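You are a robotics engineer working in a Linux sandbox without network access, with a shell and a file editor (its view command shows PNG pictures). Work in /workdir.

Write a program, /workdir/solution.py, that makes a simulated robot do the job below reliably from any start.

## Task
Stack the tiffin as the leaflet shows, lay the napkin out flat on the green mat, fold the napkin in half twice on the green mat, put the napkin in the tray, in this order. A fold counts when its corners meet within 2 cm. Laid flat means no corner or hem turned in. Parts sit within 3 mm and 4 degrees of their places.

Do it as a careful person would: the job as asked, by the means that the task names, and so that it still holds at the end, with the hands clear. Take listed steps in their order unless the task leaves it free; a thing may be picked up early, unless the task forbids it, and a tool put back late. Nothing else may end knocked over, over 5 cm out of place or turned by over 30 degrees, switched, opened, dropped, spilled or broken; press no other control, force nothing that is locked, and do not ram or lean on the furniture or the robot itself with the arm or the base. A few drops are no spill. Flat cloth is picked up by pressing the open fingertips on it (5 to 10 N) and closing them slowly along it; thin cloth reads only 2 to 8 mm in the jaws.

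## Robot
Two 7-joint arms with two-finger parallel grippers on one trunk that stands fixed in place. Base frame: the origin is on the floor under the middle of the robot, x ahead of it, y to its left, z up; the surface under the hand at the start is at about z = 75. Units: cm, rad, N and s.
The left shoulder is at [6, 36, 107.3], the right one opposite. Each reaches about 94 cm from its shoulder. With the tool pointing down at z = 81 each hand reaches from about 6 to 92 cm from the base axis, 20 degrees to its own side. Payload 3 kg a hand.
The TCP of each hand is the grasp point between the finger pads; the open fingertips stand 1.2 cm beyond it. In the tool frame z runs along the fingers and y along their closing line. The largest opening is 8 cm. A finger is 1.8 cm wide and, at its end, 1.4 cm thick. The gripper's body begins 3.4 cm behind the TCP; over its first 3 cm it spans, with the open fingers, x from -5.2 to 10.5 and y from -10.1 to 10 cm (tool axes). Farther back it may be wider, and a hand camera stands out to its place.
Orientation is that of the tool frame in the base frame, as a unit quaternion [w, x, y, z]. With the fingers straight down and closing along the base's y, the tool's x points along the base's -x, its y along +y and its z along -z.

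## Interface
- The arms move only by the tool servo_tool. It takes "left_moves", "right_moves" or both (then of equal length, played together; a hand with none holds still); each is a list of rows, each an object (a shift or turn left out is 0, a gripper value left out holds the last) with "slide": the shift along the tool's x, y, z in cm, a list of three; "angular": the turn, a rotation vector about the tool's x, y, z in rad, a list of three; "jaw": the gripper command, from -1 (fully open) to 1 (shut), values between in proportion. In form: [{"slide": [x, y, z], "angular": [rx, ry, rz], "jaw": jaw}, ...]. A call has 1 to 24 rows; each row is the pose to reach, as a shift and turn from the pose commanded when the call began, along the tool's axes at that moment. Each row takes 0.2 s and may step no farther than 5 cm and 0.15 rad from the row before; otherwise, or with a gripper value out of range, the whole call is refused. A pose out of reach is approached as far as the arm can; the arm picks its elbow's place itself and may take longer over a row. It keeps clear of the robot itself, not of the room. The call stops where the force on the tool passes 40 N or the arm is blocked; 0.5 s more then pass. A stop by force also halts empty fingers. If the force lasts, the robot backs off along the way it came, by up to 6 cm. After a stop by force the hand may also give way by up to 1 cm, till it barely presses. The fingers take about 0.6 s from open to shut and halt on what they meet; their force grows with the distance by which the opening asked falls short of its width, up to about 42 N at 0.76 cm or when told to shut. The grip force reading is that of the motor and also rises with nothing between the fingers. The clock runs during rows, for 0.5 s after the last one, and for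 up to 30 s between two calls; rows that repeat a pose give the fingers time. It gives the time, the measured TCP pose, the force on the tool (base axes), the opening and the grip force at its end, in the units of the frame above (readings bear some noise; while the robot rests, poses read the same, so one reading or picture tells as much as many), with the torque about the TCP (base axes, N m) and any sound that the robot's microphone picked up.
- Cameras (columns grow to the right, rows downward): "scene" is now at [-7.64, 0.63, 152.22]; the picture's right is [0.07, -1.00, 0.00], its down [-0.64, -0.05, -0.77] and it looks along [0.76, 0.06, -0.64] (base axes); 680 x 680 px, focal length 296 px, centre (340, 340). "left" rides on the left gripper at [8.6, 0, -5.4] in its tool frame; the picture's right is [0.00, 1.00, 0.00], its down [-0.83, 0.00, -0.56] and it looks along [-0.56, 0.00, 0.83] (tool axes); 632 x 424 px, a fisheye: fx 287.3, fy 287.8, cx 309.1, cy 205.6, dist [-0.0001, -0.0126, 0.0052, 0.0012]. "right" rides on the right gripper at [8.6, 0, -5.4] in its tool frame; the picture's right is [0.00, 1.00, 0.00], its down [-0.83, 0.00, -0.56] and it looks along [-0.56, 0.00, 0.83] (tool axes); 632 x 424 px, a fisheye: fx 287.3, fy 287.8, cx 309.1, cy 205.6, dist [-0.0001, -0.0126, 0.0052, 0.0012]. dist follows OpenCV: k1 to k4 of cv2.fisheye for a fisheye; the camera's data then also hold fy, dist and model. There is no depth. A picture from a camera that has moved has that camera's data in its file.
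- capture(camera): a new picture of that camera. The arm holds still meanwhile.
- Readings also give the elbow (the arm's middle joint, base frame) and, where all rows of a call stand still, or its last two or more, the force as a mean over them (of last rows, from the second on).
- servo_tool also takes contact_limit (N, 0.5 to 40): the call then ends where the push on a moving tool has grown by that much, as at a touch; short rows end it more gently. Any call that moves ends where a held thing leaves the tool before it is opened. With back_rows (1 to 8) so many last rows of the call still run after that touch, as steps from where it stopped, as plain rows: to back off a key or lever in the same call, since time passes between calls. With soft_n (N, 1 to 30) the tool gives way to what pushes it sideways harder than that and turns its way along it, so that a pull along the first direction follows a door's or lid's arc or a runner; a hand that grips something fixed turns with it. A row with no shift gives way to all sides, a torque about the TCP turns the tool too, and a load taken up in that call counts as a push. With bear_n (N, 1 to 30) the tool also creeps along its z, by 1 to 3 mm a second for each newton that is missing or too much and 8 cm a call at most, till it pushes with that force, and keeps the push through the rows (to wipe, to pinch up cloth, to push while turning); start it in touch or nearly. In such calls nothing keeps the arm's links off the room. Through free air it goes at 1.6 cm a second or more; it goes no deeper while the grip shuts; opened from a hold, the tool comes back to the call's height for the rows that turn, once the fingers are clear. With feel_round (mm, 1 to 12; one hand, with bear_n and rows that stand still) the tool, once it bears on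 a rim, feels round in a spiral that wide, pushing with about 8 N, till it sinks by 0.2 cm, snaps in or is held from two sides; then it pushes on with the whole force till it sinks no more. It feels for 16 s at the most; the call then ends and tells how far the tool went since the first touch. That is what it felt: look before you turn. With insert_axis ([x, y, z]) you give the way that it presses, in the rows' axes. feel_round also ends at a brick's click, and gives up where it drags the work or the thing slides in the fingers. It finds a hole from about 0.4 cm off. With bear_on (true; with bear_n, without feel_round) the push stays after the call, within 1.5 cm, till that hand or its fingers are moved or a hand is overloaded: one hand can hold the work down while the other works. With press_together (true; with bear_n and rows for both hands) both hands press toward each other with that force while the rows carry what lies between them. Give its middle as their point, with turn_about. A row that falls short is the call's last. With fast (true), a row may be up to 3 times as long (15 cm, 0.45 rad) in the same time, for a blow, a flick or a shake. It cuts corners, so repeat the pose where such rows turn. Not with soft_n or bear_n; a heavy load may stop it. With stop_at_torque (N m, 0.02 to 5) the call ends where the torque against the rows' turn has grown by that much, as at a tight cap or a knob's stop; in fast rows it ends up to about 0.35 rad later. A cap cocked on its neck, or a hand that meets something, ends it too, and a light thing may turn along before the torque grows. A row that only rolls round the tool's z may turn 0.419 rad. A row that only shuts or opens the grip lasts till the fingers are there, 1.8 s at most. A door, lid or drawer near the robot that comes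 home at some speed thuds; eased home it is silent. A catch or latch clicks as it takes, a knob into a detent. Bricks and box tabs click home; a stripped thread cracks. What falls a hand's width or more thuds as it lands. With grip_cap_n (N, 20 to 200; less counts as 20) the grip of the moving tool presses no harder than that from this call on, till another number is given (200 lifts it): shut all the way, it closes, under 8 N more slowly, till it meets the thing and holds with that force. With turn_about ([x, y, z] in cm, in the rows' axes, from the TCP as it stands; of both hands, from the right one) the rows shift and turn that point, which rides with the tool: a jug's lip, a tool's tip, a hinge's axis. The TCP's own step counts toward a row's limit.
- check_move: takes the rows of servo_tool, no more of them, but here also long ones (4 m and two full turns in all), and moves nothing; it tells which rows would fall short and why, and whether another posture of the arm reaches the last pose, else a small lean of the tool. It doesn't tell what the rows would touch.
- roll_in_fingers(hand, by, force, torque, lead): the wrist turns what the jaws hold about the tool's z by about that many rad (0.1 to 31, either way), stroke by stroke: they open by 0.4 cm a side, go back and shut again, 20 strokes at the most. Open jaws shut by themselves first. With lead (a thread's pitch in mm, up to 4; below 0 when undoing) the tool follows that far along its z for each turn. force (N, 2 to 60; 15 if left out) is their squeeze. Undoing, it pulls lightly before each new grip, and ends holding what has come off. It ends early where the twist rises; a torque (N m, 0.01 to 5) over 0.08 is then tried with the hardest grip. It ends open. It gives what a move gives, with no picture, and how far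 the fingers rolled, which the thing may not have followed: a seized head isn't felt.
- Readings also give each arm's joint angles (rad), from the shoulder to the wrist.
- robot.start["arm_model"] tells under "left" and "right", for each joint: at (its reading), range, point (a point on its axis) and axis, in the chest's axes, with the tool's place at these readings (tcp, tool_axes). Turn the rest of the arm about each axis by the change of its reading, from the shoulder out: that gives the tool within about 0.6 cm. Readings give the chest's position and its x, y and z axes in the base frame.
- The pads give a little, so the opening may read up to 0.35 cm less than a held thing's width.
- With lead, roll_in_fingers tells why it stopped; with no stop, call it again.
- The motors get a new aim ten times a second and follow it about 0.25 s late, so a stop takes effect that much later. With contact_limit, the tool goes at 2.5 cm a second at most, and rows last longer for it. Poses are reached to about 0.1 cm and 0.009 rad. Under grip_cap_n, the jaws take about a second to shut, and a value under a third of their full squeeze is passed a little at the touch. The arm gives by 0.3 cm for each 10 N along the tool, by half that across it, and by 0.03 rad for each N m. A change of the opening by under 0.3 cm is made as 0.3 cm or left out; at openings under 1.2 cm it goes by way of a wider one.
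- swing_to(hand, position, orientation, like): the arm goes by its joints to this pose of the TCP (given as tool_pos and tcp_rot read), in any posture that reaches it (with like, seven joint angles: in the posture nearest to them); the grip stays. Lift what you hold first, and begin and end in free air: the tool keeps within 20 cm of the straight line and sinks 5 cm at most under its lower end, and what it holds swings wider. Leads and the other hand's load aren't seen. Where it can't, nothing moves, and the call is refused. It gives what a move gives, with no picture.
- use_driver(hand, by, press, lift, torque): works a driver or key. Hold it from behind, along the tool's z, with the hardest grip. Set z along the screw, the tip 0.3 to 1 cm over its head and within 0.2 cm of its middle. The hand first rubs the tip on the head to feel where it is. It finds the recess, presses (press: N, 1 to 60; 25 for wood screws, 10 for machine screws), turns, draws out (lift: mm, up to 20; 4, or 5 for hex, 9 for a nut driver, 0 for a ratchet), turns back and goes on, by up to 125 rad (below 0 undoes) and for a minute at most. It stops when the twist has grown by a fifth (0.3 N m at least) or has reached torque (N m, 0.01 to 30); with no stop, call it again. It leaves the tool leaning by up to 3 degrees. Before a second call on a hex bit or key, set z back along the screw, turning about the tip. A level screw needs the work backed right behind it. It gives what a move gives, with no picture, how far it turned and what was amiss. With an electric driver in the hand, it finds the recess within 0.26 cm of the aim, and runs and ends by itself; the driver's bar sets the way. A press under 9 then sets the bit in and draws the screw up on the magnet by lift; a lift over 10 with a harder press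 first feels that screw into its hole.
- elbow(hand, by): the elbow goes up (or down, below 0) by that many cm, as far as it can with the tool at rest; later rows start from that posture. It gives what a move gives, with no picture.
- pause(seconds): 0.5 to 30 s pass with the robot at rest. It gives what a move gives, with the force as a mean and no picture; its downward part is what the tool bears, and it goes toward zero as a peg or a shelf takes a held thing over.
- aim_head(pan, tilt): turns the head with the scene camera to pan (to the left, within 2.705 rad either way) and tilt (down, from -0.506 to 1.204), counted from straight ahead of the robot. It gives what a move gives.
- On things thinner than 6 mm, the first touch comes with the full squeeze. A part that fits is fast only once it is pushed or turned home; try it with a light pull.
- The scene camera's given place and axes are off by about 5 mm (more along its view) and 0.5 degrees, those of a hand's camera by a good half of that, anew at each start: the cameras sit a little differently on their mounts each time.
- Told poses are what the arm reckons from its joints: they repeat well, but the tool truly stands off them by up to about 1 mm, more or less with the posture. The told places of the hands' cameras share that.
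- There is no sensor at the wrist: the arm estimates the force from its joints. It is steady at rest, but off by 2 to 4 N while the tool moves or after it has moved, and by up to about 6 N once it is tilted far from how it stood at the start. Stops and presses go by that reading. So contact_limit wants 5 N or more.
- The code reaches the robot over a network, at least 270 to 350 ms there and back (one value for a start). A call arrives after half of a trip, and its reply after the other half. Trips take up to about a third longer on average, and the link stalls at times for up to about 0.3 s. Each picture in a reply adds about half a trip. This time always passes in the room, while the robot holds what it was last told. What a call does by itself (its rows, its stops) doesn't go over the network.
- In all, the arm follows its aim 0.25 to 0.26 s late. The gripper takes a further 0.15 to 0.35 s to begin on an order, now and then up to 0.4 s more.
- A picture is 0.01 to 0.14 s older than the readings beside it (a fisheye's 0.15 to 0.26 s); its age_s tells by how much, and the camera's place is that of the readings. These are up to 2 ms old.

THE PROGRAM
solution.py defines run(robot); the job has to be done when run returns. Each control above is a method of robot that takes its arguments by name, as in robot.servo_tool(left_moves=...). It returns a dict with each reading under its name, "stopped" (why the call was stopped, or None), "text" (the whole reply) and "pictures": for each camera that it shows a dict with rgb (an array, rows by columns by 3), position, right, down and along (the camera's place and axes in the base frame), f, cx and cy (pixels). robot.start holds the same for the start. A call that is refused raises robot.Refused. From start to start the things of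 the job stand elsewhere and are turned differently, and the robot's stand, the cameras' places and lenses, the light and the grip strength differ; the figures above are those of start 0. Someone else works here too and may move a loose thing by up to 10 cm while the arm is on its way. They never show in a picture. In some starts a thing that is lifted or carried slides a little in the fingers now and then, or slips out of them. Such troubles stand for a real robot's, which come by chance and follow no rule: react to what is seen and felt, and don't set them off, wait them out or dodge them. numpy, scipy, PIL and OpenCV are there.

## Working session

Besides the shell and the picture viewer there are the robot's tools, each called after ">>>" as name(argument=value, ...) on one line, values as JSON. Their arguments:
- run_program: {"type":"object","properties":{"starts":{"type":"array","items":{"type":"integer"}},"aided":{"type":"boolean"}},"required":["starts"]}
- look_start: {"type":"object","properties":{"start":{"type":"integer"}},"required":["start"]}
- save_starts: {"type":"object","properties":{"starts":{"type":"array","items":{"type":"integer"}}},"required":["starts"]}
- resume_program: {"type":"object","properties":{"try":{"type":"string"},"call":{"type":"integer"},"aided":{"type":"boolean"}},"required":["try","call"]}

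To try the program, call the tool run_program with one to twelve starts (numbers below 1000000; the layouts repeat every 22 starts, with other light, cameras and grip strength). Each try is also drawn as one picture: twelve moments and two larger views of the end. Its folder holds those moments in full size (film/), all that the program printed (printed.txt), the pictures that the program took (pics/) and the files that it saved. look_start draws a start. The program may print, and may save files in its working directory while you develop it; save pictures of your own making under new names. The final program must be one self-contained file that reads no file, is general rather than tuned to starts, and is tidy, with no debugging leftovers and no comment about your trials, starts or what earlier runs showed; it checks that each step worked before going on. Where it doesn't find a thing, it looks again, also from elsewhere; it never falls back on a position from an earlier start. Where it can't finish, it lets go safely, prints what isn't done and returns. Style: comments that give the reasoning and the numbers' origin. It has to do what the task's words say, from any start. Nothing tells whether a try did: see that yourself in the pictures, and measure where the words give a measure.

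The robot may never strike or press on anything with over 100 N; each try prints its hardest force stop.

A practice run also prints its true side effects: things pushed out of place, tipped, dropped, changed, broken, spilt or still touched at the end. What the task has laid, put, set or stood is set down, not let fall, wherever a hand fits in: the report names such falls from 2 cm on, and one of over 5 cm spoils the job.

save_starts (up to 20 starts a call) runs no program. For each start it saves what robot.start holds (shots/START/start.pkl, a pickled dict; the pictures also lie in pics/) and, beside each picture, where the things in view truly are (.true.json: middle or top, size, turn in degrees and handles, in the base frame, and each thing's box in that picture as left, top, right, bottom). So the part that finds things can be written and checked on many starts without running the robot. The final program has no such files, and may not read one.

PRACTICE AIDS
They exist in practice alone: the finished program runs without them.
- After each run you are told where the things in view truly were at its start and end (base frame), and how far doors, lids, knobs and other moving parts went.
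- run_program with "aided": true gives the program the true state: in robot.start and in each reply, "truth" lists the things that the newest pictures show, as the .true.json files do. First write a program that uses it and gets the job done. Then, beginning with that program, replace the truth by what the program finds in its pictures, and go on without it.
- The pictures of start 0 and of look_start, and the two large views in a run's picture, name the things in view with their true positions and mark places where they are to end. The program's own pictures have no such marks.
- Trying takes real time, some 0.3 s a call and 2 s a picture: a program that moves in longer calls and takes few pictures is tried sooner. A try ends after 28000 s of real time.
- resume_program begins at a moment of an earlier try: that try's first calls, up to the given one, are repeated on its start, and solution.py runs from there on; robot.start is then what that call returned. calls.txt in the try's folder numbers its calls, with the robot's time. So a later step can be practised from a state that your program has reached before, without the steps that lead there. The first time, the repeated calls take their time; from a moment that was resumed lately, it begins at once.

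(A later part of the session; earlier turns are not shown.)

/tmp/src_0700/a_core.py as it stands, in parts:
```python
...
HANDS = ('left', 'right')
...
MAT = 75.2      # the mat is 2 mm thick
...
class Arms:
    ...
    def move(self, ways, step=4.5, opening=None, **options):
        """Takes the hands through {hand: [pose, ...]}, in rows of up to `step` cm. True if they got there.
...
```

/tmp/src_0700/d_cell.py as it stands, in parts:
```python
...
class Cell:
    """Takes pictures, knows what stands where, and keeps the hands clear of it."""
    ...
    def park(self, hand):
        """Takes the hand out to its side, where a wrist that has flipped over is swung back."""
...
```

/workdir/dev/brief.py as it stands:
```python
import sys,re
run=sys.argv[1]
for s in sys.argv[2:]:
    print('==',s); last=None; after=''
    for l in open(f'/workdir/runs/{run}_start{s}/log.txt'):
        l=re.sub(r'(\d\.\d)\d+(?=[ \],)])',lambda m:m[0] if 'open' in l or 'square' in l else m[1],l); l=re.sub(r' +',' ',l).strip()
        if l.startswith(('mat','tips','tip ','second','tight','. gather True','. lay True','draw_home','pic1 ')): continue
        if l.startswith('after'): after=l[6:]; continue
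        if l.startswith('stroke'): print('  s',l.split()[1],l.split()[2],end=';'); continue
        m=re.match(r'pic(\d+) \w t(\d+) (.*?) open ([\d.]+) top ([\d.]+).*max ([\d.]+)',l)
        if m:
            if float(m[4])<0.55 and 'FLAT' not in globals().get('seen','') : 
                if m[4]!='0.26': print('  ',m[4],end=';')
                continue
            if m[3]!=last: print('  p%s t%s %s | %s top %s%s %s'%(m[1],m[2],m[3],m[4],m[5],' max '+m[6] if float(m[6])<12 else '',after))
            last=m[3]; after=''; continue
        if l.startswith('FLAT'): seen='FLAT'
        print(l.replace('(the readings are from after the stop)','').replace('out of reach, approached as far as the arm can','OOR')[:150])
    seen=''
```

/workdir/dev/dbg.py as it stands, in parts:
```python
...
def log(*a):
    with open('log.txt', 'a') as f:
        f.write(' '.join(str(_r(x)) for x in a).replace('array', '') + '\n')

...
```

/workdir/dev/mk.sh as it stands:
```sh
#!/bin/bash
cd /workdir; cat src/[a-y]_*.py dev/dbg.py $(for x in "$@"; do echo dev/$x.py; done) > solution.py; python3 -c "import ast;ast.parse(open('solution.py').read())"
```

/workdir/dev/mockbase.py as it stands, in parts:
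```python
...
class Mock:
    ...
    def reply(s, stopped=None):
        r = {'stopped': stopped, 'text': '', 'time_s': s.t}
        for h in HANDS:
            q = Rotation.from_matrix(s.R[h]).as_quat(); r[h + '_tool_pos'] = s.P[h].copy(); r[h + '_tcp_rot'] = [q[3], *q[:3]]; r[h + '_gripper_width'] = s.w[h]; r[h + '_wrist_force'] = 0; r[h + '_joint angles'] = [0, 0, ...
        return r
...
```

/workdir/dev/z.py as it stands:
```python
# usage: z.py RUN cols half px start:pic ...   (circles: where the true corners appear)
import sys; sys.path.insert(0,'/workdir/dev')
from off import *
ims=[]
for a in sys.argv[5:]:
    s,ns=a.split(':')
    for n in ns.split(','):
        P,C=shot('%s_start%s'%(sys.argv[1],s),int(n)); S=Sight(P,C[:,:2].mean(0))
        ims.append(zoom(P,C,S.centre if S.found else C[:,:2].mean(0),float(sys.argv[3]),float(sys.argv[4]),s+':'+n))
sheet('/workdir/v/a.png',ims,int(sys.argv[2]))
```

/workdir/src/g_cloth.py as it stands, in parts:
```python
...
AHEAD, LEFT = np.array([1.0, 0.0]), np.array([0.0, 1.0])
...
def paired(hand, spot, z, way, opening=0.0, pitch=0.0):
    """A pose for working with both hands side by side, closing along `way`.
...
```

```bash
cd /workdir && python3 dev/brief.py 061 60 62 64 65 66 68 70 72 2>&1 | cut -c1-170 | head -150
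```

```text
== 60
VARIANT 6.0 6.8 6.2
> open_up
   0.41;   0.48;  p14 t196 51.6,-2.5,0.1 56.3,22.8,0.1 78.0,23.9,0.8 78.4,-0.6,1.1 | 0.79 top 2.1 
> draw_home
  p15 t257 55.8,-1.4,0.1 48.6,23.2,-0.1 75.7,27.9,0.1 77.4,0.9,1.3 | 0.85 top 2.7 
> draw_home
!! 276.8 ['stopped in row 5 (left hand): the force on the tool passed its limit at 40 N ; the commanded pose is now the measured one']
!! 281.1 ['the right forearm leant on something, up to 5 N', 'stopped in row 10 (left hand): the force on the tool passed its limit at 40 N ; the comm
  p17 t328 49.1,-1.4,0.5 51.6,24.6,0.1 76.3,25.0,0.1 76.0,-1.8,1.3 | 0.91 top 2.6 
> turn_over
turn_over 0 {'left': ([51.4 , 22.3]), 'right': ([49.1, 0.4])} 7.4 (2.9 2.1)
  p18 t389 74.5,-1.5,0.6 70.7,24.5,0.2 52.4,27.3,1.7 49.8,0.3,-0.1 | 0.87 top 1.7 
GIVEUP time
== 62
VARIANT 6.0 3.5 6.2
> open_up
   0.37;   0.43;  p14 t197 52.9,-3.3,0.1 56.3,21.1,0.1 79.4,22.0,0.8 78.8,-0.7,1.2 | 0.73 top 2.7 
> draw_home
drag {'left': ([56.5, 20.7]), 'right': ([52.9 , -2.8])} [-5.4 2.0]
  p15 t218 52.9,-3.3,0.1 51.1,22.7,0.1 76.9,21.1,0.3 78.7,-0.6,1.3 | 0.83 top 3.4 
!! 233.2 ['stopped in row 7 (left hand): the force on the tool passed its limit at 40 N ; the commanded pose is now the measured one']
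!! 237.5 ['stopped in row 7 (left hand): the force on the tool passed its limit at 40 N ; the commanded pose is now the measured one']
  p16 t282 51.8,-2.8,0.1 51.2,23.4,0.1 75.9,25.9,0.8 77.9,-0.6,1.3 | 0.95 top 1.3 
square 696.05 0.94 0.2 [1.38 0.61 0.64 1.27] 21.23
  s 0 1.3;  s 43 1.2;  p17 t335 51.9,-2.8,0.1 50.2,22.9,-0.2 76.0,25.7,0.6 77.7,-0.4,1.2 | 0.95 top 1.2 
GIVEUP time
== 64
VARIANT 6.0 6.8 4.8
> open_up
   0.4;   0.41;   0.46;> open_up
   0.36;   0.39;   0.43;   0.43;GIVEUP time
== 65
VARIANT 4.8 6.8 4.8
> open_up
   0.32;   0.44;  p14 t188 51.9,-11.8,0.9 60.8,10.2,0.2 76.8,13.7,0.3 74.4,-9.8,0.5 | 0.64 top 2.5 
> draw_home
drag {'left': ([61.1, 9.9]), 'right': ([ 51.9, -11.6])} [-8.5 4.0]
  p15 t211 51.8,-11.8,0.9 52.2,13.7,0.1 74.5,11.6,2.0 74.4,-9.7,0.5 | 0.77 top 2.6 
  p16 t269 56.4,-13.3,0.1 54.1,13.8,0.1 77.5,12.6,0.1 74.1,-12.1,1.8 | 0.81 top 2.7 
> draw_home
  p17 t327 60.4,-11.9,0.1 50.7,13.8,0.1 76.7,14.5,0.1 73.1,-10.8,1.8 | 0.81 top 2.3 
> turn_over
turn_over 0 {'left': ([51.1, 12.2 ]), 'right': ([ 56.5, -10.8])} 9.3 (2.9 2.1)
  p18 t382 71.0,-12.4,0.4 73.6,12.6,2.1 52.3,12.2,1.0 55.0,-14.6,0.1 | 0.75 top 2.1 
GIVEUP time
== 66
VARIANT 6.0 3.5 4.8
> open_up
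   0.42;   0.43;  p14 t203 51.0,-11.3,0.9 57.6,10.2,0.1 76.8,13.4,1.3 76.9,-11.1,1.4 | 0.66 top 2.6 
> draw_home
drag {'left': ([57.8, 10.0]), 'right': ([ 51.1, -11.2])} [-6.8 4.4]
  p15 t226 51.0,-11.5,0.9 51.0,14.2,0.1 75.8,11.1,2.4 76.9,-11.1,1.4 | 0.82 top 2.6 
. gather False (0.0 0.2)
  p16 t268 53.6,-11.7,1.1 51.4,13.8,0.1 75.8,11.1,2.4 76.4,-11.2,1.4 | 0.78 top 2.5 
square 568.66 0.82 0.58 [2.44 2.88 2.24 4.74] 61.5
  s 46 4.7;  s 44 3.2;  s 14 2.8;  s 37 2.0;  s 51 1.3;  p17 t373 50.5,-12.4,0.5 51.4,13.8,0.1 76.6,11.4,0.7 76.7,-9.6,1.4 | 0.81 top 2.1 
GIVEUP time
== 68
VARIANT 4.8 3.5 6.2
> open_up
   0.4;   0.4;  p14 t204 52.5,-13.6,0.1 74.8,-12.4,1.2 74.5,14.1,0.5 54.1,13.2,1.0 | 0.83 top 1.7 
> draw_home
!! 221.7 ['stopped in row 4 (left hand): the held thing left the tool; the commanded pose is now the measured one']
. lay False (0.0 0.2)
   0.22;GIVEUP time
== 70
VARIANT 6.0 3.5 4.8
> open_up
   0.35;   0.44;  p14 t198 52.1,-10.1,1.8 56.9,10.6,0.1 79.1,14.1,0.2 77.0,-10.5,1.4 | 0.68 top 2.3 
> draw_home
drag {'left': ([57.3, 10.4]), 'right': ([ 51.9, -10.3 ])} [-5.1 4.9]
  p15 t221 52.1,-10.3,1.6 52.3,15.4,0.1 77.7,14.3,0.1 77.0,-10.5,1.4 | 0.84 top 2.9 
  p16 t280 50.4,-12.3,0.4 55.0,13.8,0.0 79.2,13.6,0.8 76.5,-13.2,1.4 | 0.93 top 2.6 
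square 682.48 0.91 0.59 [3.44 0.47 0.61 1.56] 38.77
  s 0 3.4;  s 4 2.5;  s 8 1.3;  p17 t327 50.5,-12.1,0.3 51.9,13.2,0.1 78.7,14.0,0.8 76.4,-13.1,1.4 | 0.95 top 1.4 
square 698.17 0.94 0.13 [1.78 0.49 0.6 1.15] 22.28
  s 0 1.7;  s 5 1.2;  p18 t367 50.6,-11.5,0.2 51.4,13.4,0.1 77.8,14.0,0.8 75.5,-12.3,1.4 | 0.89 top 1.6 
GIVEUP time
== 72
VARIANT 6.0 6.8 6.2
> open_up
!! 73.2 ['right hand OOR: row 14 (row 14: the arm is stretched; short by 0.1 cm and 0.0 rad)']
   0.39;   0.45;  p14 t204 52.5,-2.0,0.9 58.1,23.8,0.1 76.5,23.9,1.1 75.8,-2.0,0.9 | 0.74 top 2.2 
> draw_home
!! 222.2 ['stopped in row 15 (left hand): the force on the tool passed its limit at 40 N ; the commanded pose is now the measured one']
  p15 t269 52.7,-2.8,0.6 50.8,24.5,0.1 78.3,26.0,0.1 77.8,-1.0,1.4 | 0.97 top 1.4 
square 714.6 0.96 0.3 [0.94 0.55 0.63 0.73] 17.78
square 714.6 0.96 0.3 [0.94 0.55 0.63 0.73] 17.78
FLAT 269.3
> fold_across
@ gather
  p16 t294 55.1,-2.8,0.8 53.3,24.7,0.1 76.0,25.8,0.1 75.0,-1.3,1.4 | 0.81 top 2.7 
@ before pull
  p17 t309 63.2,-2.8,1.2 63.4,24.4,0.4 60.8,23.5,0.5 64.2,-3.8,0.1 | 0.51 top 1.4 
@ sweep
  p18 t313 65.2,-3.3,1.3 64.4,24.1,0.4 61.3,23.4,0.4 64.5,-3.9,0.1 | 0.52 top 1.4 
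strip [60.8 23.6 63.9 -3.7 76.4 -2.4 76.0 24.1] [27.6 12.5 26.5 15.2] [0.8 0.6 0.3 1.2] 0.89
@ stroke
  p20 t344 65.3,-3.3,1.1 64.1,24.0,0.5 61.3,23.4,0.6 64.6,-3.9,0.1 | 0.42 top 2.8 
crease True
@ stroke
  p21 t359 60.7,-2.5,0.5 64.1,24.0,0.4 61.5,23.4,0.5 64.6,-3.9,0.0 | 0.37 top 2.9 
crease True
@ stroke
  p22 t377 60.8,-2.5,0.5 60.8,22.6,0.3 61.3,23.3,0.3 64.6,-3.9,0.0 | 0.35 top 3.1 
crease True
strip [62.2 23.5 60.6 -2.8 70.1 -3.6 70.9 22.6] [26.4 9.5 26.2 8.7] [0.4 0.5 0.3 0.2] 1.34
> fold_along
fold_along None None
```

```bash
cd /workdir && rm -f v/a.png && python3 dev/z.py 061 4 19 8 60:14,15,17,18 65:14,15,16,17 70:14,15,16,17 62:14,15,16,17
```

```text
(no output)
```

View /workdir/v/a.png

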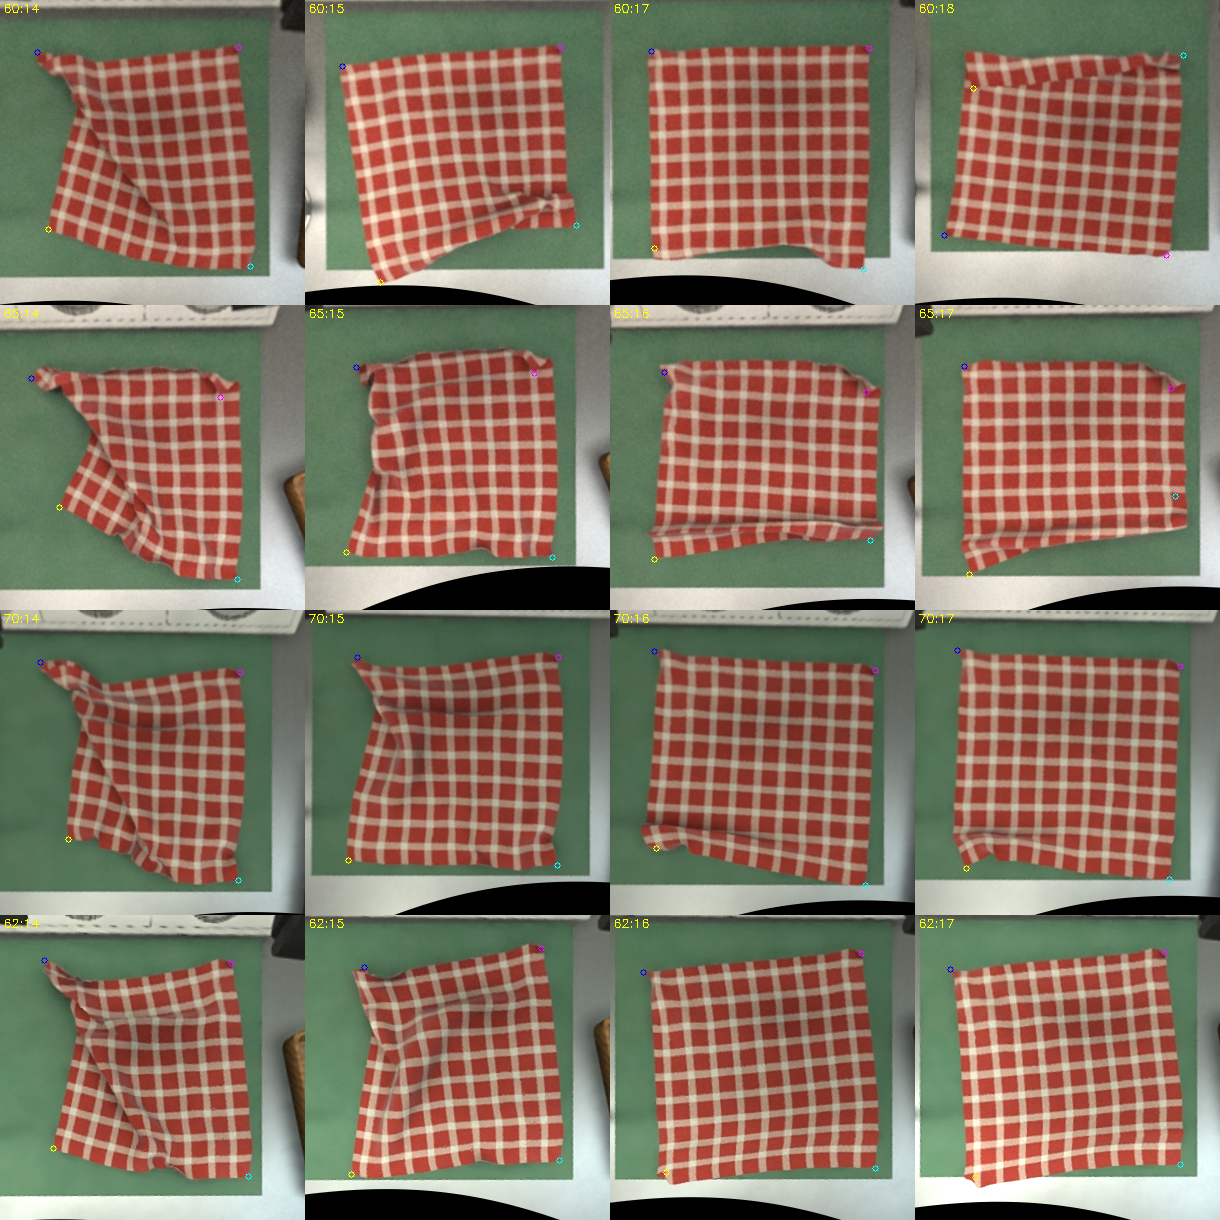

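```bash
cd /workdir && cut -c1-330 runs/061_start63/log.txt | sed 's/  */ /g' | head -40; echo; cut -c1-250 runs/061_start67/log.txt | sed 's/  */ /g' | head -30; cat dev/off.py
```

```text
mat [66.56 22.57 0. 32.39 34.91] mounts [[(-0.0729), (0.0982), (-0.4055), (0.0001), (0.007), (-0.0022)], [(0.0366), (0.1659), (0.1218), (0.0051), (0.0038), (0.0017)]]
VARIANT 4.8 3.5 6.2
 pic10 r t52 83.0,-4.0,0.1 88.5,-10.9,-0.1 91.6,-20.3,-0.1 76.7,-13.1,-0.1 open 0.26 top 5.5 sides [ 8.8 9.9 16.5 11.1] max 18.4
 pic11 r t55 83.0,-4.0,0.1 88.5,-10.9,-0.1 91.6,-20.3,-0.1 76.7,-13.1,-0.1 open 0.26 top 5.5 sides [ 8.8 9.9 16.5 11.1] max 18.4
> open_up
tip right ([ 75.05 -13.7 ] [-0.91 0.42] 0.74)
 . gather True (7.99 0.22)
 pic12 l t86 53.3,25.8,2.4 63.0,19.4,0.1 52.1,13.8,0.1 38.1,10.6,2.0 open 0.32 top 4.9 sides [11.8 12.3 14.5 21.5] max 26.5
tips 211.77 ((0.38 0.44) (3.82 0.44) (25.27 0.0) (27.64 0.77) (23.5 0.09))
second ([62.61 19.58] [0.96 0.27] 0.77) [60.77 17.78 76.55 0.4 0. 0. ] 4.5
 . gather True (0.18 0.22)
tight 25.36 29.5 (0.5 -0.8 -0.8) (0.7 -0.3 -1.3)
 . lay True (0.18 0.22)
 pic13 r t134 54.7,11.7,0.4 76.3,23.7,3.9 60.4,6.7,0.1 72.1,-2.7,1.0 open 0.46 top 4.6 sides [25. 23.6 15. 22.6] max 26.9
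tips 296.97 ((22.99 0.9) (26.52 0.42) (9.48 0.24) (4.72 0.48))
second ([55.06 11.62] [-1. 0.04] 0.9) [57.65 11.84 76.55 0.47 0. 0. ] 4.5
 !! 140.3 ['right hand out of reach, approached as far as the arm can: row 5 (row 5: the arm would meet the other arm; short by 0.3 cm and 0.0 rad)']
 . gather True (0.18 0.18)
tight 20.75 21.42 (1.7 -2.0 -0.1) (1.4 1.3 -1.4)
 !! 164.9 ['left hand out of reach, approached as far as the arm can: row 9 (row 9: the arm would meet the other arm; short by 0.5 cm and 0.0 rad)']
 . lay False (0.18 0.18)
 pic14 l t198 52.8,22.0,0.1 64.0,29.8,1.2 63.3,26.0,0.2 66.8,23.1,0.7 open 0.21 top 6.6 sides [13.7 4. 4.6 14.1] max 14.1
> open_up
tip right ([55.48 17.94] [-0.56 -0.83] 0.52)
 . gather True (7.99 0.33)
 pic15 l t235 36.9,1.5,1.7 48.8,25.1,0.8 52.8,24.1,0.1 50.0,12.2,-0.1 open 0.27 top 5.7 sides [26.4 4.2 12.2 17. ] max 27.7
tips 171.42 ((1.34 0.0) (9.14 0.0) (15.3 0.69) (18.6 0.61) (21.74 0.13) (14.49 0.28) (2.38 0.12))
second ([52.88 23.82] [0.87 0.49] 0.13) [50.19 23.54 76.74 0.78 -0.18 -0.18] 4.5
 . gather True (0.22 0.22)
tight 19.63 22.13 (0.7 -1.2 -1.2) (0.0 0.1 -1.4)
 !! 265.5 ['left hand out of reach, approached as far as the arm can: row 8 (row 8: the arm would meet the other arm; short by 0.4 cm and 0.0 rad)']
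 . lay False (0.22 0.22)
 pic16 l t299 53.0,15.6,2.3 60.4,25.8,0.5 60.2,25.8,0.1 64.0,28.1,2.9 open 0.18 top 5.9 sides [12.7 0.4 5.3 16.7] max 16.7
 pic17 l t302 53.0,15.6,2.3 60.4,25.8,0.5 60.2,25.8,0.1 64.0,28.1,2.9 open 0.18 top 5.9 sides [12.7 0.4 5.3 16.7] max 16.7
GIVEUP time

mat [66.66 -7.54 0.01 32.34 34.8 ] mounts [[(-0.2103), (0.1956), (0.0508), (0.0051), (0.0096), (-0.007)], [(-0.0406), (0.4117), (-0.36), (0.0091), (0.0091), (-0.0102)]]
VARIANT 4.8 3.5 4.8
 pic10 r t51 83.0,-34.0,0.1 88.5,-40.8,-0.1 91.6,-50.3,-0.1 76.8,-43.1,-0.1 open 0.26 top 5.5 sides [ 8.7 10. 16.5 11. ] max 18.4
 pic11 r t54 83.0,-34.0,0.1 88.5,-40.8,-0.1 91.6,-50.3,-0.1 76.8,-43.1,-0.1 open 0.26 top 5.5 sides [ 8.7 10. 16.5 11. ] max 18.4
> open_up
tip right ([ 83.29 -34.46] [-0.81 0.59] 0.76)
 . gather True (7.99 0.23)
 pic12 l t84 51.1,-20.5,3.5 55.1,-12.9,1.1 71.1,-12.3,0.1 57.8,-16.7,0.0 open 0.29 top 5.0 sides [ 8.9 16. 14. 8.5] max 21.9
tips 177.04 ((21.45 0.77) (23.31 0.88) (16.73 0.0) (10.12 0.44) (2.52 0.0))
 pic13 r t107 49.5,-18.9,2.0 55.1,-12.8,1.0 71.1,-12.3,0.1 57.8,-16.7,0.0 open 0.3 top 3.0 sides [ 8.3 16. 14. 8.8] max 22.7
 pic14 r t110 49.5,-18.9,2.0 55.1,-12.8,1.0 71.1,-12.3,0.1 57.8,-16.7,0.0 open 0.3 top 3.0 sides [ 8.3 16. 14. 8.8] max 22.7
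> open_up
tip right ([ 45.41 -23.01] [-0.99 -0.14] 0.84)
 . gather True (7.99 0.38)
 pic15 l t140 52.4,-20.3,3.4 56.8,-13.5,0.8 71.5,-13.7,0.1 56.2,-7.4,0.1 open 0.33 top 4.9 sides [ 8.5 14.7 16.5 13.8] max 20.5
tips 222.72 ((1.06 0.41) (20.51 0.83) (22.98 0.89) (15.23 0.25))
 pic16 r t158 49.8,-17.3,2.5 56.8,-13.3,0.6 71.5,-13.7,0.1 56.2,-7.4,0.1 open 0.35 top 3.0 sides [ 8.3 14.7 16.5 12. ] max 22.1
 pic17 r t161 49.8,-17.3,2.5 56.8,-13.3,0.6 71.5,-13.7,0.1 56.2,-7.4,0.1 open 0.35 top 3.0 sides [ 8.3 14.7 16.5 12. ] max 22.1
> open_up
tip right ([ 71.21 -14.01] [0.85 0.53] 0.86)
 . gather True (7.99 0.18)
 pic18 l t194 74.4,-1.7,0.1 70.7,-12.6,0.5 49.5,-21.6,3.0 66.6,-8.8,0.0 open 0.36 top 4.4 sides [11.5 23.2 21.6 10.5] max 32.0
tips 246.03 ((24.9 0.88) (31.61 0.0) (2.15 0.0))
second ([74.07 -1.32] [0.88 0.47] 0.0) [71.16 -1.56 76.55 0.69 0. 0. ] 3.78
 . gather True (0.4 0.18)
tight 29.35 29.93 (0.5 -0.7 0.7) (1.5 -0.1 0.3)
 . lay True (0.25 0.18)
 pic19 r t241 75.6,5.1,1.1 59.2,-5.7,0.1 76.6,-23.4,0.1 56.5,-9.9,1.0 open 0.4 top 4.9 sides [19.7 24.8 24.2 24.3] max 28.5
tips 273.95 ((23.03 0.76) (24.95 0.0) (10.63 0.44) (2.15 0.0))
second ([ 56.66 -10.54] [-0.99 -0.13] 0.76) [58.7 -9.27 76.55 0.6 0. 0. ] 4.5
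"""offline helpers: load the program's parts and saved pictures"""
import glob, json, sys, os
_src = ''.join(open(f).read() for f in sorted(glob.glob('/workdir/src/*.py')))
exec(compile(_src, 'src', 'exec'))
np.set_printoptions(suppress=True, linewidth=200, precision=2)
def load(path, opening=8.0, mount=np.zeros(6)):
    path = path.replace('.png', '')
    d = json.load(open(path + '.json'))
    for k in ('position', 'right', 'down', 'along', 'dist'): d[k] = np.array(d[k], float)
    d['rgb'] = cv2.imread(path + '.png')[:, :, ::-1].copy()
    C = np.array([d['right'], d['down'], d['along']]).T
    c, s = math.cos(CAMERA_TILT), math.sin(CAMERA_TILT)
    L = np.array([[0, 1, 0], [-c, 0, -s], [-s, 0, c]]).T
    R = C @ L.T
    q = Rotation.from_matrix(R).as_quat()
    p = pose_from(d['position'] - R @ CAMERA, [q[3], *q[:3]], 0)
    P = Picture(d, p, opening, mount); P.path = path
    return P
def things(start):
    o = {}
    for f in ('scene', 'left', 'right'):
        for t in json.load(open(f'/workdir/shots/{start % 22}/pics/000_{f}.true.json'))['things']:
            o[t['name']] = np.array(t.get('centre', t.get('top')), float)
    return o
def pics(run, hand=None):
    return [f for f in sorted(glob.glob(f'/workdir/runs/{run}/pics/*_{hand or "*t"}.png')) if not os.path.basename(f).startswith('000')]
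def sheet(out, ims, cols):
    h = max(i.shape[0] for i in ims); w = max(i.shape[1] for i in ims)
    W = np.zeros((h * ((len(ims) + cols - 1) // cols), w * cols, 3), np.uint8)
    for k, i in enumerate(ims): W[k // cols * h:k // cols * h + i.shape[0], k % cols * w:k % cols * w + i.shape[1]] = np.clip(i, 0, 255)
    cv2.imwrite(out, W[:, :, ::-1])
import re
def cal(run):
    L=[load(f) for f in pics(run,'left')[:5]]; R=[load(f) for f in pics(run,'right')[:4]]
    return calibrate({'left':L[1:],'right':R},rough_mat(L[0]))
def truths(run):
    """picture path -> {name: (centre, tilt)} from the log"""
    lines=[l for l in open(f'/workdir/runs/{run}/log.txt') if l.startswith('  pic')]
    return {f:{m[0].strip():(np.array(eval(m[1])),float(m[2])) for m in re.findall(r'([a-z ]+) (\[[^\]]*\]) (\d+)\|',l[6:])} for f,l in zip(pics(run),lines)}
def draw(S, pic, label='', box=None, px=7, marks=()):
    c = S.centre if box is None else np.array(box[:2]); h = 23 if box is None else box[2]
    pl = Plan(c, h, 1 / px); im = np.ascontiguousarray(np.clip(pic.colours(pl.at(MAT + .15)) * 1.15, 0, 255)[::-1, ::-1]).astype(np.uint8); n = im.shape[0] - 1
    uv = lambda p: (int(round(n - (p[1] - pl.origin[1]) * px)), int(round(n - (p[0] - pl.origin[0]) * px)))
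    for s in getattr(S, 'sides', []):
        cv2.line(im, uv(s.start + s.out * .5), uv(s.end + s.out * .5), (0, 255, 255) if s.hem > 0.4 else (255, 255, 0) if s.hem > 0.1 else (0, 0, 255), 1)
        if s.length > 9: cv2.putText(im, '%.0f' % s.length, uv((s.start + s.end) / 2 + s.out * 2), 0, 0.35, (255, 255, 255), 1)
    for m in marks: cv2.circle(im, uv(m), 3, (255, 0, 255), -1)
    cv2.putText(im, '%s A%.0f %s' % (label, S.area, '' if getattr(S, 'whole', 0) else 'cut'), (3, 12), 0, 0.4, (255, 255, 0), 1)
    return im
def naps(run):
    """picture path -> true corners, from x6-style logs"""
    out = {}; fs = pics(run)
    for l in open(f'/workdir/runs/{run}/log.txt'):
        m = re.match(r'  pic(\d+) \w t\d+ (.*?) open', l)
        if m and int(m[1]) <= len(fs): out[fs[int(m[1]) - 1]] = np.array([[float(v) for v in p.split(',')] for p in m[2].split()])
    return out
def draw_tips(S, P, C=None, label='', px=7, half=20):
    c = S.centre; im = draw(S, P, label, box=(c[0], c[1], half), px=px); n = im.shape[0] - 1
    uv = lambda p: (int(round(n - (p[1] - c[1] + half) * px)), int(round(n - (p[0] - c[0] + half) * px)))
    for t in S.tips():
        col = (0, 255, 0) if t.likeness > 0.7 else (255, 255, 0)
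        cv2.line(im, uv(t.place), uv(t.place + t.out * 1.5), col, 1); cv2.putText(im, '%d' % (t.likeness * 100), uv(t.place + t.out * 2.5 + (-.5, 1)), 0, 0.4, col, 1)
    if C is not None:
        for p in C: cv2.circle(im, uv(p), 3, (0, 255, 255), 1)
    return im
def draw_square(S, P, C=None, label='', px=7, half=21):
    Q = Square(S); c = Q.centre; im = draw(S, P, label + ' fit%.2f ex%.1f g%.1f' % (Q.fit, Q.excess, Q.gaps.max()), box=(c[0], c[1], half), px=px); n = im.shape[0] - 1
    uv = lambda p: (int(round(n - (p[1] - c[1] + half) * px)), int(round(n - (p[0] - c[0] + half) * px)))
    for h, f, g in zip(Q.hems, Q.feet, Q.gaps):
        cv2.circle(im, uv(h), 1, (255, 255, 0) if g > 0.8 else (0, 0, 255), -1)
    if C is not None:
        for p in C: cv2.circle(im, uv(p), 3, (0, 255, 255), 1)
    return im
def mounts(run):
    l = open(f'/workdir/runs/{run}/log.txt').read()
    m = re.search(r'mounts (\[.*\])', l)
    return dict(zip(HANDS, np.array(eval(m[1])))) if m else {h: np.zeros(6) for h in HANDS}
def shot(run, n):
    """picture n (as in the log) with its true corners"""
    f = pics(run)[n - 1]; return load(f, mount=mounts(run)['left' if 'left' in f else 'right']), naps(run).get(f)
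def zoom(P, C, c, half, px, label='', z=MAT + .15):
    pl = Plan(c, half, 1 / px); im = np.ascontiguousarray(np.clip(P.colours(pl.at(z)) * 1.15, 0, 255)[::-1, ::-1]).astype(np.uint8); n = im.shape[0] - 1
    uv = lambda p: (int(round(n - (p[1] - pl.origin[1]) * px)), int(round(n - (p[0] - pl.origin[0]) * px)))
    for k, p in enumerate(C if C is not None else []):
        q = P.position[:2] + (p[:2] - P.position[:2]) * (P.position[2] - z) / (P.position[2] - MAT - p[2])
        cv2.circle(im, uv(q), 3, [(0, 255, 255), (255, 255, 0), (0, 0, 255), (255, 0, 255)][k], 1)
    cv2.putText(im, label, (3, 12), 0, 0.4, (255, 255, 0), 1)
    return im
```

```bash
cd /workdir && grep -n "def stretch" -A14 src/*.py; grep -n "def azimuth" -A6 src/*.py; grep -n "def view_pose" -A16 src/*.py; tail -30 runs/061_start63/calls.txt | cut -c1-200
```

```text
src/b_camera.py:9:def stretch(hand, p):
src/b_camera.py-10-    """Distance from shoulder to wrist, which is 71.9 for a straight arm.
src/b_camera.py-11-
src/b_camera.py-12-    By the arm model the wrist lies 21 cm behind the TCP and 8.8 cm off the tool's axis.
src/b_camera.py-13-    """
src/b_camera.py-14-    fingers = tool_axes(p)[:, 2]
src/b_camera.py-15-    d = p[:3] - 21.0 * fingers - SHOULDER[hand]
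src/b_camera.py-16-    along = d @ fingers
src/b_camera.py-17-    return math.hypot(along, math.sqrt(max(d @ d - along ** 2, 0.0)) - 8.8)
src/b_camera.py-18-
src/b_camera.py-19-
src/b_camera.py-20-def azimuth(hand, xy):
src/b_camera.py-21-    return bearing(np.asarray(xy)[:2] - SHOULDER[hand][:2])
src/b_camera.py-22-
src/b_camera.py-23-
src/b_camera.py:20:def azimuth(hand, xy):
src/b_camera.py-21-    return bearing(np.asarray(xy)[:2] - SHOULDER[hand][:2])
src/b_camera.py-22-
src/b_camera.py-23-
src/b_camera.py-24-def view_pose(hand, target, height, turn=0.0, back=0.0):
src/b_camera.py-25-    """A pose with the camera `height` over the table and `back` short of the target, or as near as it gets.
src/b_camera.py-26-
src/b_camera.py:24:def view_pose(hand, target, height, turn=0.0, back=0.0):
src/b_camera.py-25-    """A pose with the camera `height` over the table and `back` short of the target, or as near as it gets.
src/b_camera.py-26-
src/b_camera.py-27-    The fingers hide what lies over 15 degrees ahead of the camera's axis, so it aims 10 degrees beyond.
src/b_camera.py-28-    """
src/b_camera.py-29-    yaw = azimuth(hand, target) + turn
src/b_camera.py-30-    for back in np.arange(back, 45.0):
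src/b_camera.py-31-        p = pose((0, 0), 0, yaw, heading(yaw) * (math.atan2(back, height) + 0.17 - CAMERA_TILT))
src/b_camera.py-32-        p[:3] = np.r_[target[:2] - back * heading(yaw), TABLE + height] - tool_axes(p) @ CAMERA
src/b_camera.py-33-        if stretch(hand, p) < 69.5:
src/b_camera.py-34-            break
src/b_camera.py-35-    return p
src/b_camera.py-36-
src/b_camera.py-37-
src/b_camera.py-38-class Plan:
src/b_camera.py-39-    """A grid over a part of the table: rows run along x, columns along y."""
src/b_camera.py-40-
83 220.5 s servo_tool
84 226.1 s servo_tool
85 227.1 s servo_tool
86 232.4 s servo_tool
87 235.6 s servo_tool
88 235.9 s capture
89 240.3 s servo_tool
90 242.6 s servo_tool
91 244.7 s servo_tool
92 246.1 s servo_tool
93 250.1 s servo_tool
94 253.1 s servo_tool
95 256.1 s servo_tool
96 258.9 s servo_tool
97 260.7 s servo_tool
98 265.5 s servo_tool
99 266.9 s servo_tool
100 268.9 s servo_tool
101 269.9 s servo_tool
102 273.9 s servo_tool
103 279.6 s servo_tool
104 282.2 s servo_tool
105 284.2 s servo_tool
106 286.2 s servo_tool
107 292.5 s servo_tool
108 294.3 s servo_tool
109 299.1 s servo_tool
110 299.4 s capture
111 302.2 s servo_tool
112 302.5 s capture
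```

```bash
cd /workdir && cat > dev/x12.py <<'EOF'
def main(robot):
    cell = Cell(robot); a = cell.arms
    cell.park('left'); cell.park('right')
    hang = 22.7
    for ly, span in ((22, 20.7), (22, 23), (32.5, 23), (32.5, 21), (12.5, 19.5), (17, 19.5)):
        ends = {'left': np.array([73.5, ly]), 'right': np.array([73.5, ly - span])}
        at = lambda back, height, pitch: {h: paired(h, e - AHEAD * back, MAT + height, AHEAD, 0.0, 0.33 * pitch) for h, e in ends.items()}
        log('==', ly, span, a.move({h: [p] for h, p in at(hang + 5, hang + 3, 0).items()}, opening=0))
        for point in ((hang + 4, hang + 1, 0), (0.57 * hang, 0.48 * hang, 0.6), (3.0, 6.5, 0.9)):
            ok = a.move({h: [p] for h, p in at(*point).items()}, step=2.5)
            if not ok or point[2] == 0.6:
                for h in HANDS: log(ok, h[0], a.at[h], a.reply[h + '_joint angles'], a.reply[h + '_elbow'])
EOF
dev/mk.sh x12
```

```text
(no output)
```

>>> run_program(starts=[19], aided=true)

```text
start 19: the program ran to its end; ended at 65 s after 26 calls; force stops 0; side effects: none; picture: runs/065_start19/film.png
truly, at the start (base frame, cm): rice tin middle [54.1, 61.7, 77.3], turned -89.0 degrees; dal tin middle [72.5, 47.0, 77.3], turned -90.0 degrees; stew tin middle [66.6, 62.6, 77.3], turned -98.0 degrees; tiffin lid middle [79.9, 61.8, 76.7], turned -96.0 degrees; napkin middle [84.3, -13.9, 76.7], its own corners [[83.0, -4.0, 75.3], [88.5, -10.8, 75.1], [91.6, -20.3, 75.1], [76.8, -13.1, 75.1]], 26% lying open; green mat top [66.5, 22.5, 75.2], turned 90.0 degrees; tray top [54.8, -12.6, 75.5], turned -121.0 degrees; tray middle [54.8, -12.6, 76.4], turned -121.0 degrees; spice scoop middle [59.0, 78.0, 75.5], turned -20.0 degrees; salt cup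 middle [58.0, 86.5, 77.0], turned -90.0 degrees
truly, at the end (base frame, cm): rice tin middle [54.1, 61.7, 77.3], turned -89.0 degrees; dal tin middle [72.5, 47.0, 77.3], turned -90.0 degrees; stew tin middle [66.6, 62.6, 77.3], turned -98.0 degrees; tiffin lid middle [79.9, 61.8, 76.7], turned -96.0 degrees; napkin middle [84.3, -13.9, 76.7], its own corners [[83.0, -4.0, 75.3], [88.5, -10.8, 75.1], [91.6, -20.3, 75.1], [76.8, -13.1, 75.1]], 26% lying open; green mat top [66.5, 22.5, 75.2], turned 90.0 degrees; tray top [54.8, -12.6, 75.5], turned -121.0 degrees; tray middle [54.8, -12.6, 76.4], turned -121.0 degrees; tiffin leaflet middle [93.1, 24.2, 88.3], turned -88.0 degrees; tiffin carrier middle [58.7, 47.0, 82.0], turned -90.0 degrees
```

```bash
cd /workdir && sed 's/  */ /g' runs/065*/log.txt | cut -c1-220
```

```text
== 22 20.7 True
True l [60.43 22.03 87.24 1.57 0.2 0. ] (-1.93 -0.51 2.24 2.26 0.75 0.46 1.32) (19.0 19.6 132.41)
True r [60.29 1.27 87.25 1.57 0.2 0. ] (0.82 0.54 -0.22 1.92 -0.01 0.53 -0.92) (23.0 -20.3 130.41)
== 22 23 True
True l [60.29 21.91 87.29 1.57 0.2 -0. ] (-2.18 -0.39 2.48 2.3 0.46 0.38 1.52) (20.4 24.01 134.1)
True r [60.37 -0.93 87.21 1.57 0.2 0. ] (0.82 0.51 -0.24 1.97 0.01 0.51 -0.96) (22.81 -20.89 130.89)
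== 32.5 23 True
True l [60.25 32.41 87.26 1.57 0.2 0. ] (-0.65 0.35 0.66 2.35 -0.59 0.37 2.07) (22.51 42.12 134.8)
True r [60.35 9.3 87.29 1.57 0.2 0. ] (0.9 0.67 -0.21 1.69 -0.0 0.65 -0.83) (23.39 -16.82 127.09)
== 32.5 21 True
True l [60.38 32.45 87.29 1.57 0.19 -0. ] (-0.26 0.28 0.3 2.37 -0.27 0.32 1.84) (22.4 37.92 135.49)
True r [60.28 11.41 87.3 1.57 0.19 0.01] (0.9 0.7 -0.19 1.62 -0.0 0.68 -0.8) (23.8 -16.2 126.2)
== 12.5 19.5 True
True l [60.3 12.52 87.21 1.58 0.19 -0.01] (0.66 0.38 -0.24 2.2 0.02 0.4 2.0) (22.3 25.79 133.71)
True r [60.36 -6.99 87.28 1.57 0.2 0.01] (0.78 0.44 -0.28 2.11 0.04 0.44 -1.07) (22.21 -23.11 132.51)
== 17 19.5 True
True l [60.3 17.08 87.21 1.57 0.19 0. ] (0.65 0.35 -0.3 2.26 0.08 0.37 1.88) (21.9 26.89 134.31)
True r [60.28 -2.5 87.26 1.57 0.19 0. ] (0.81 0.49 -0.25 2.01 0.03 0.5 -1.0) (22.59 -21.49 131.41)
```

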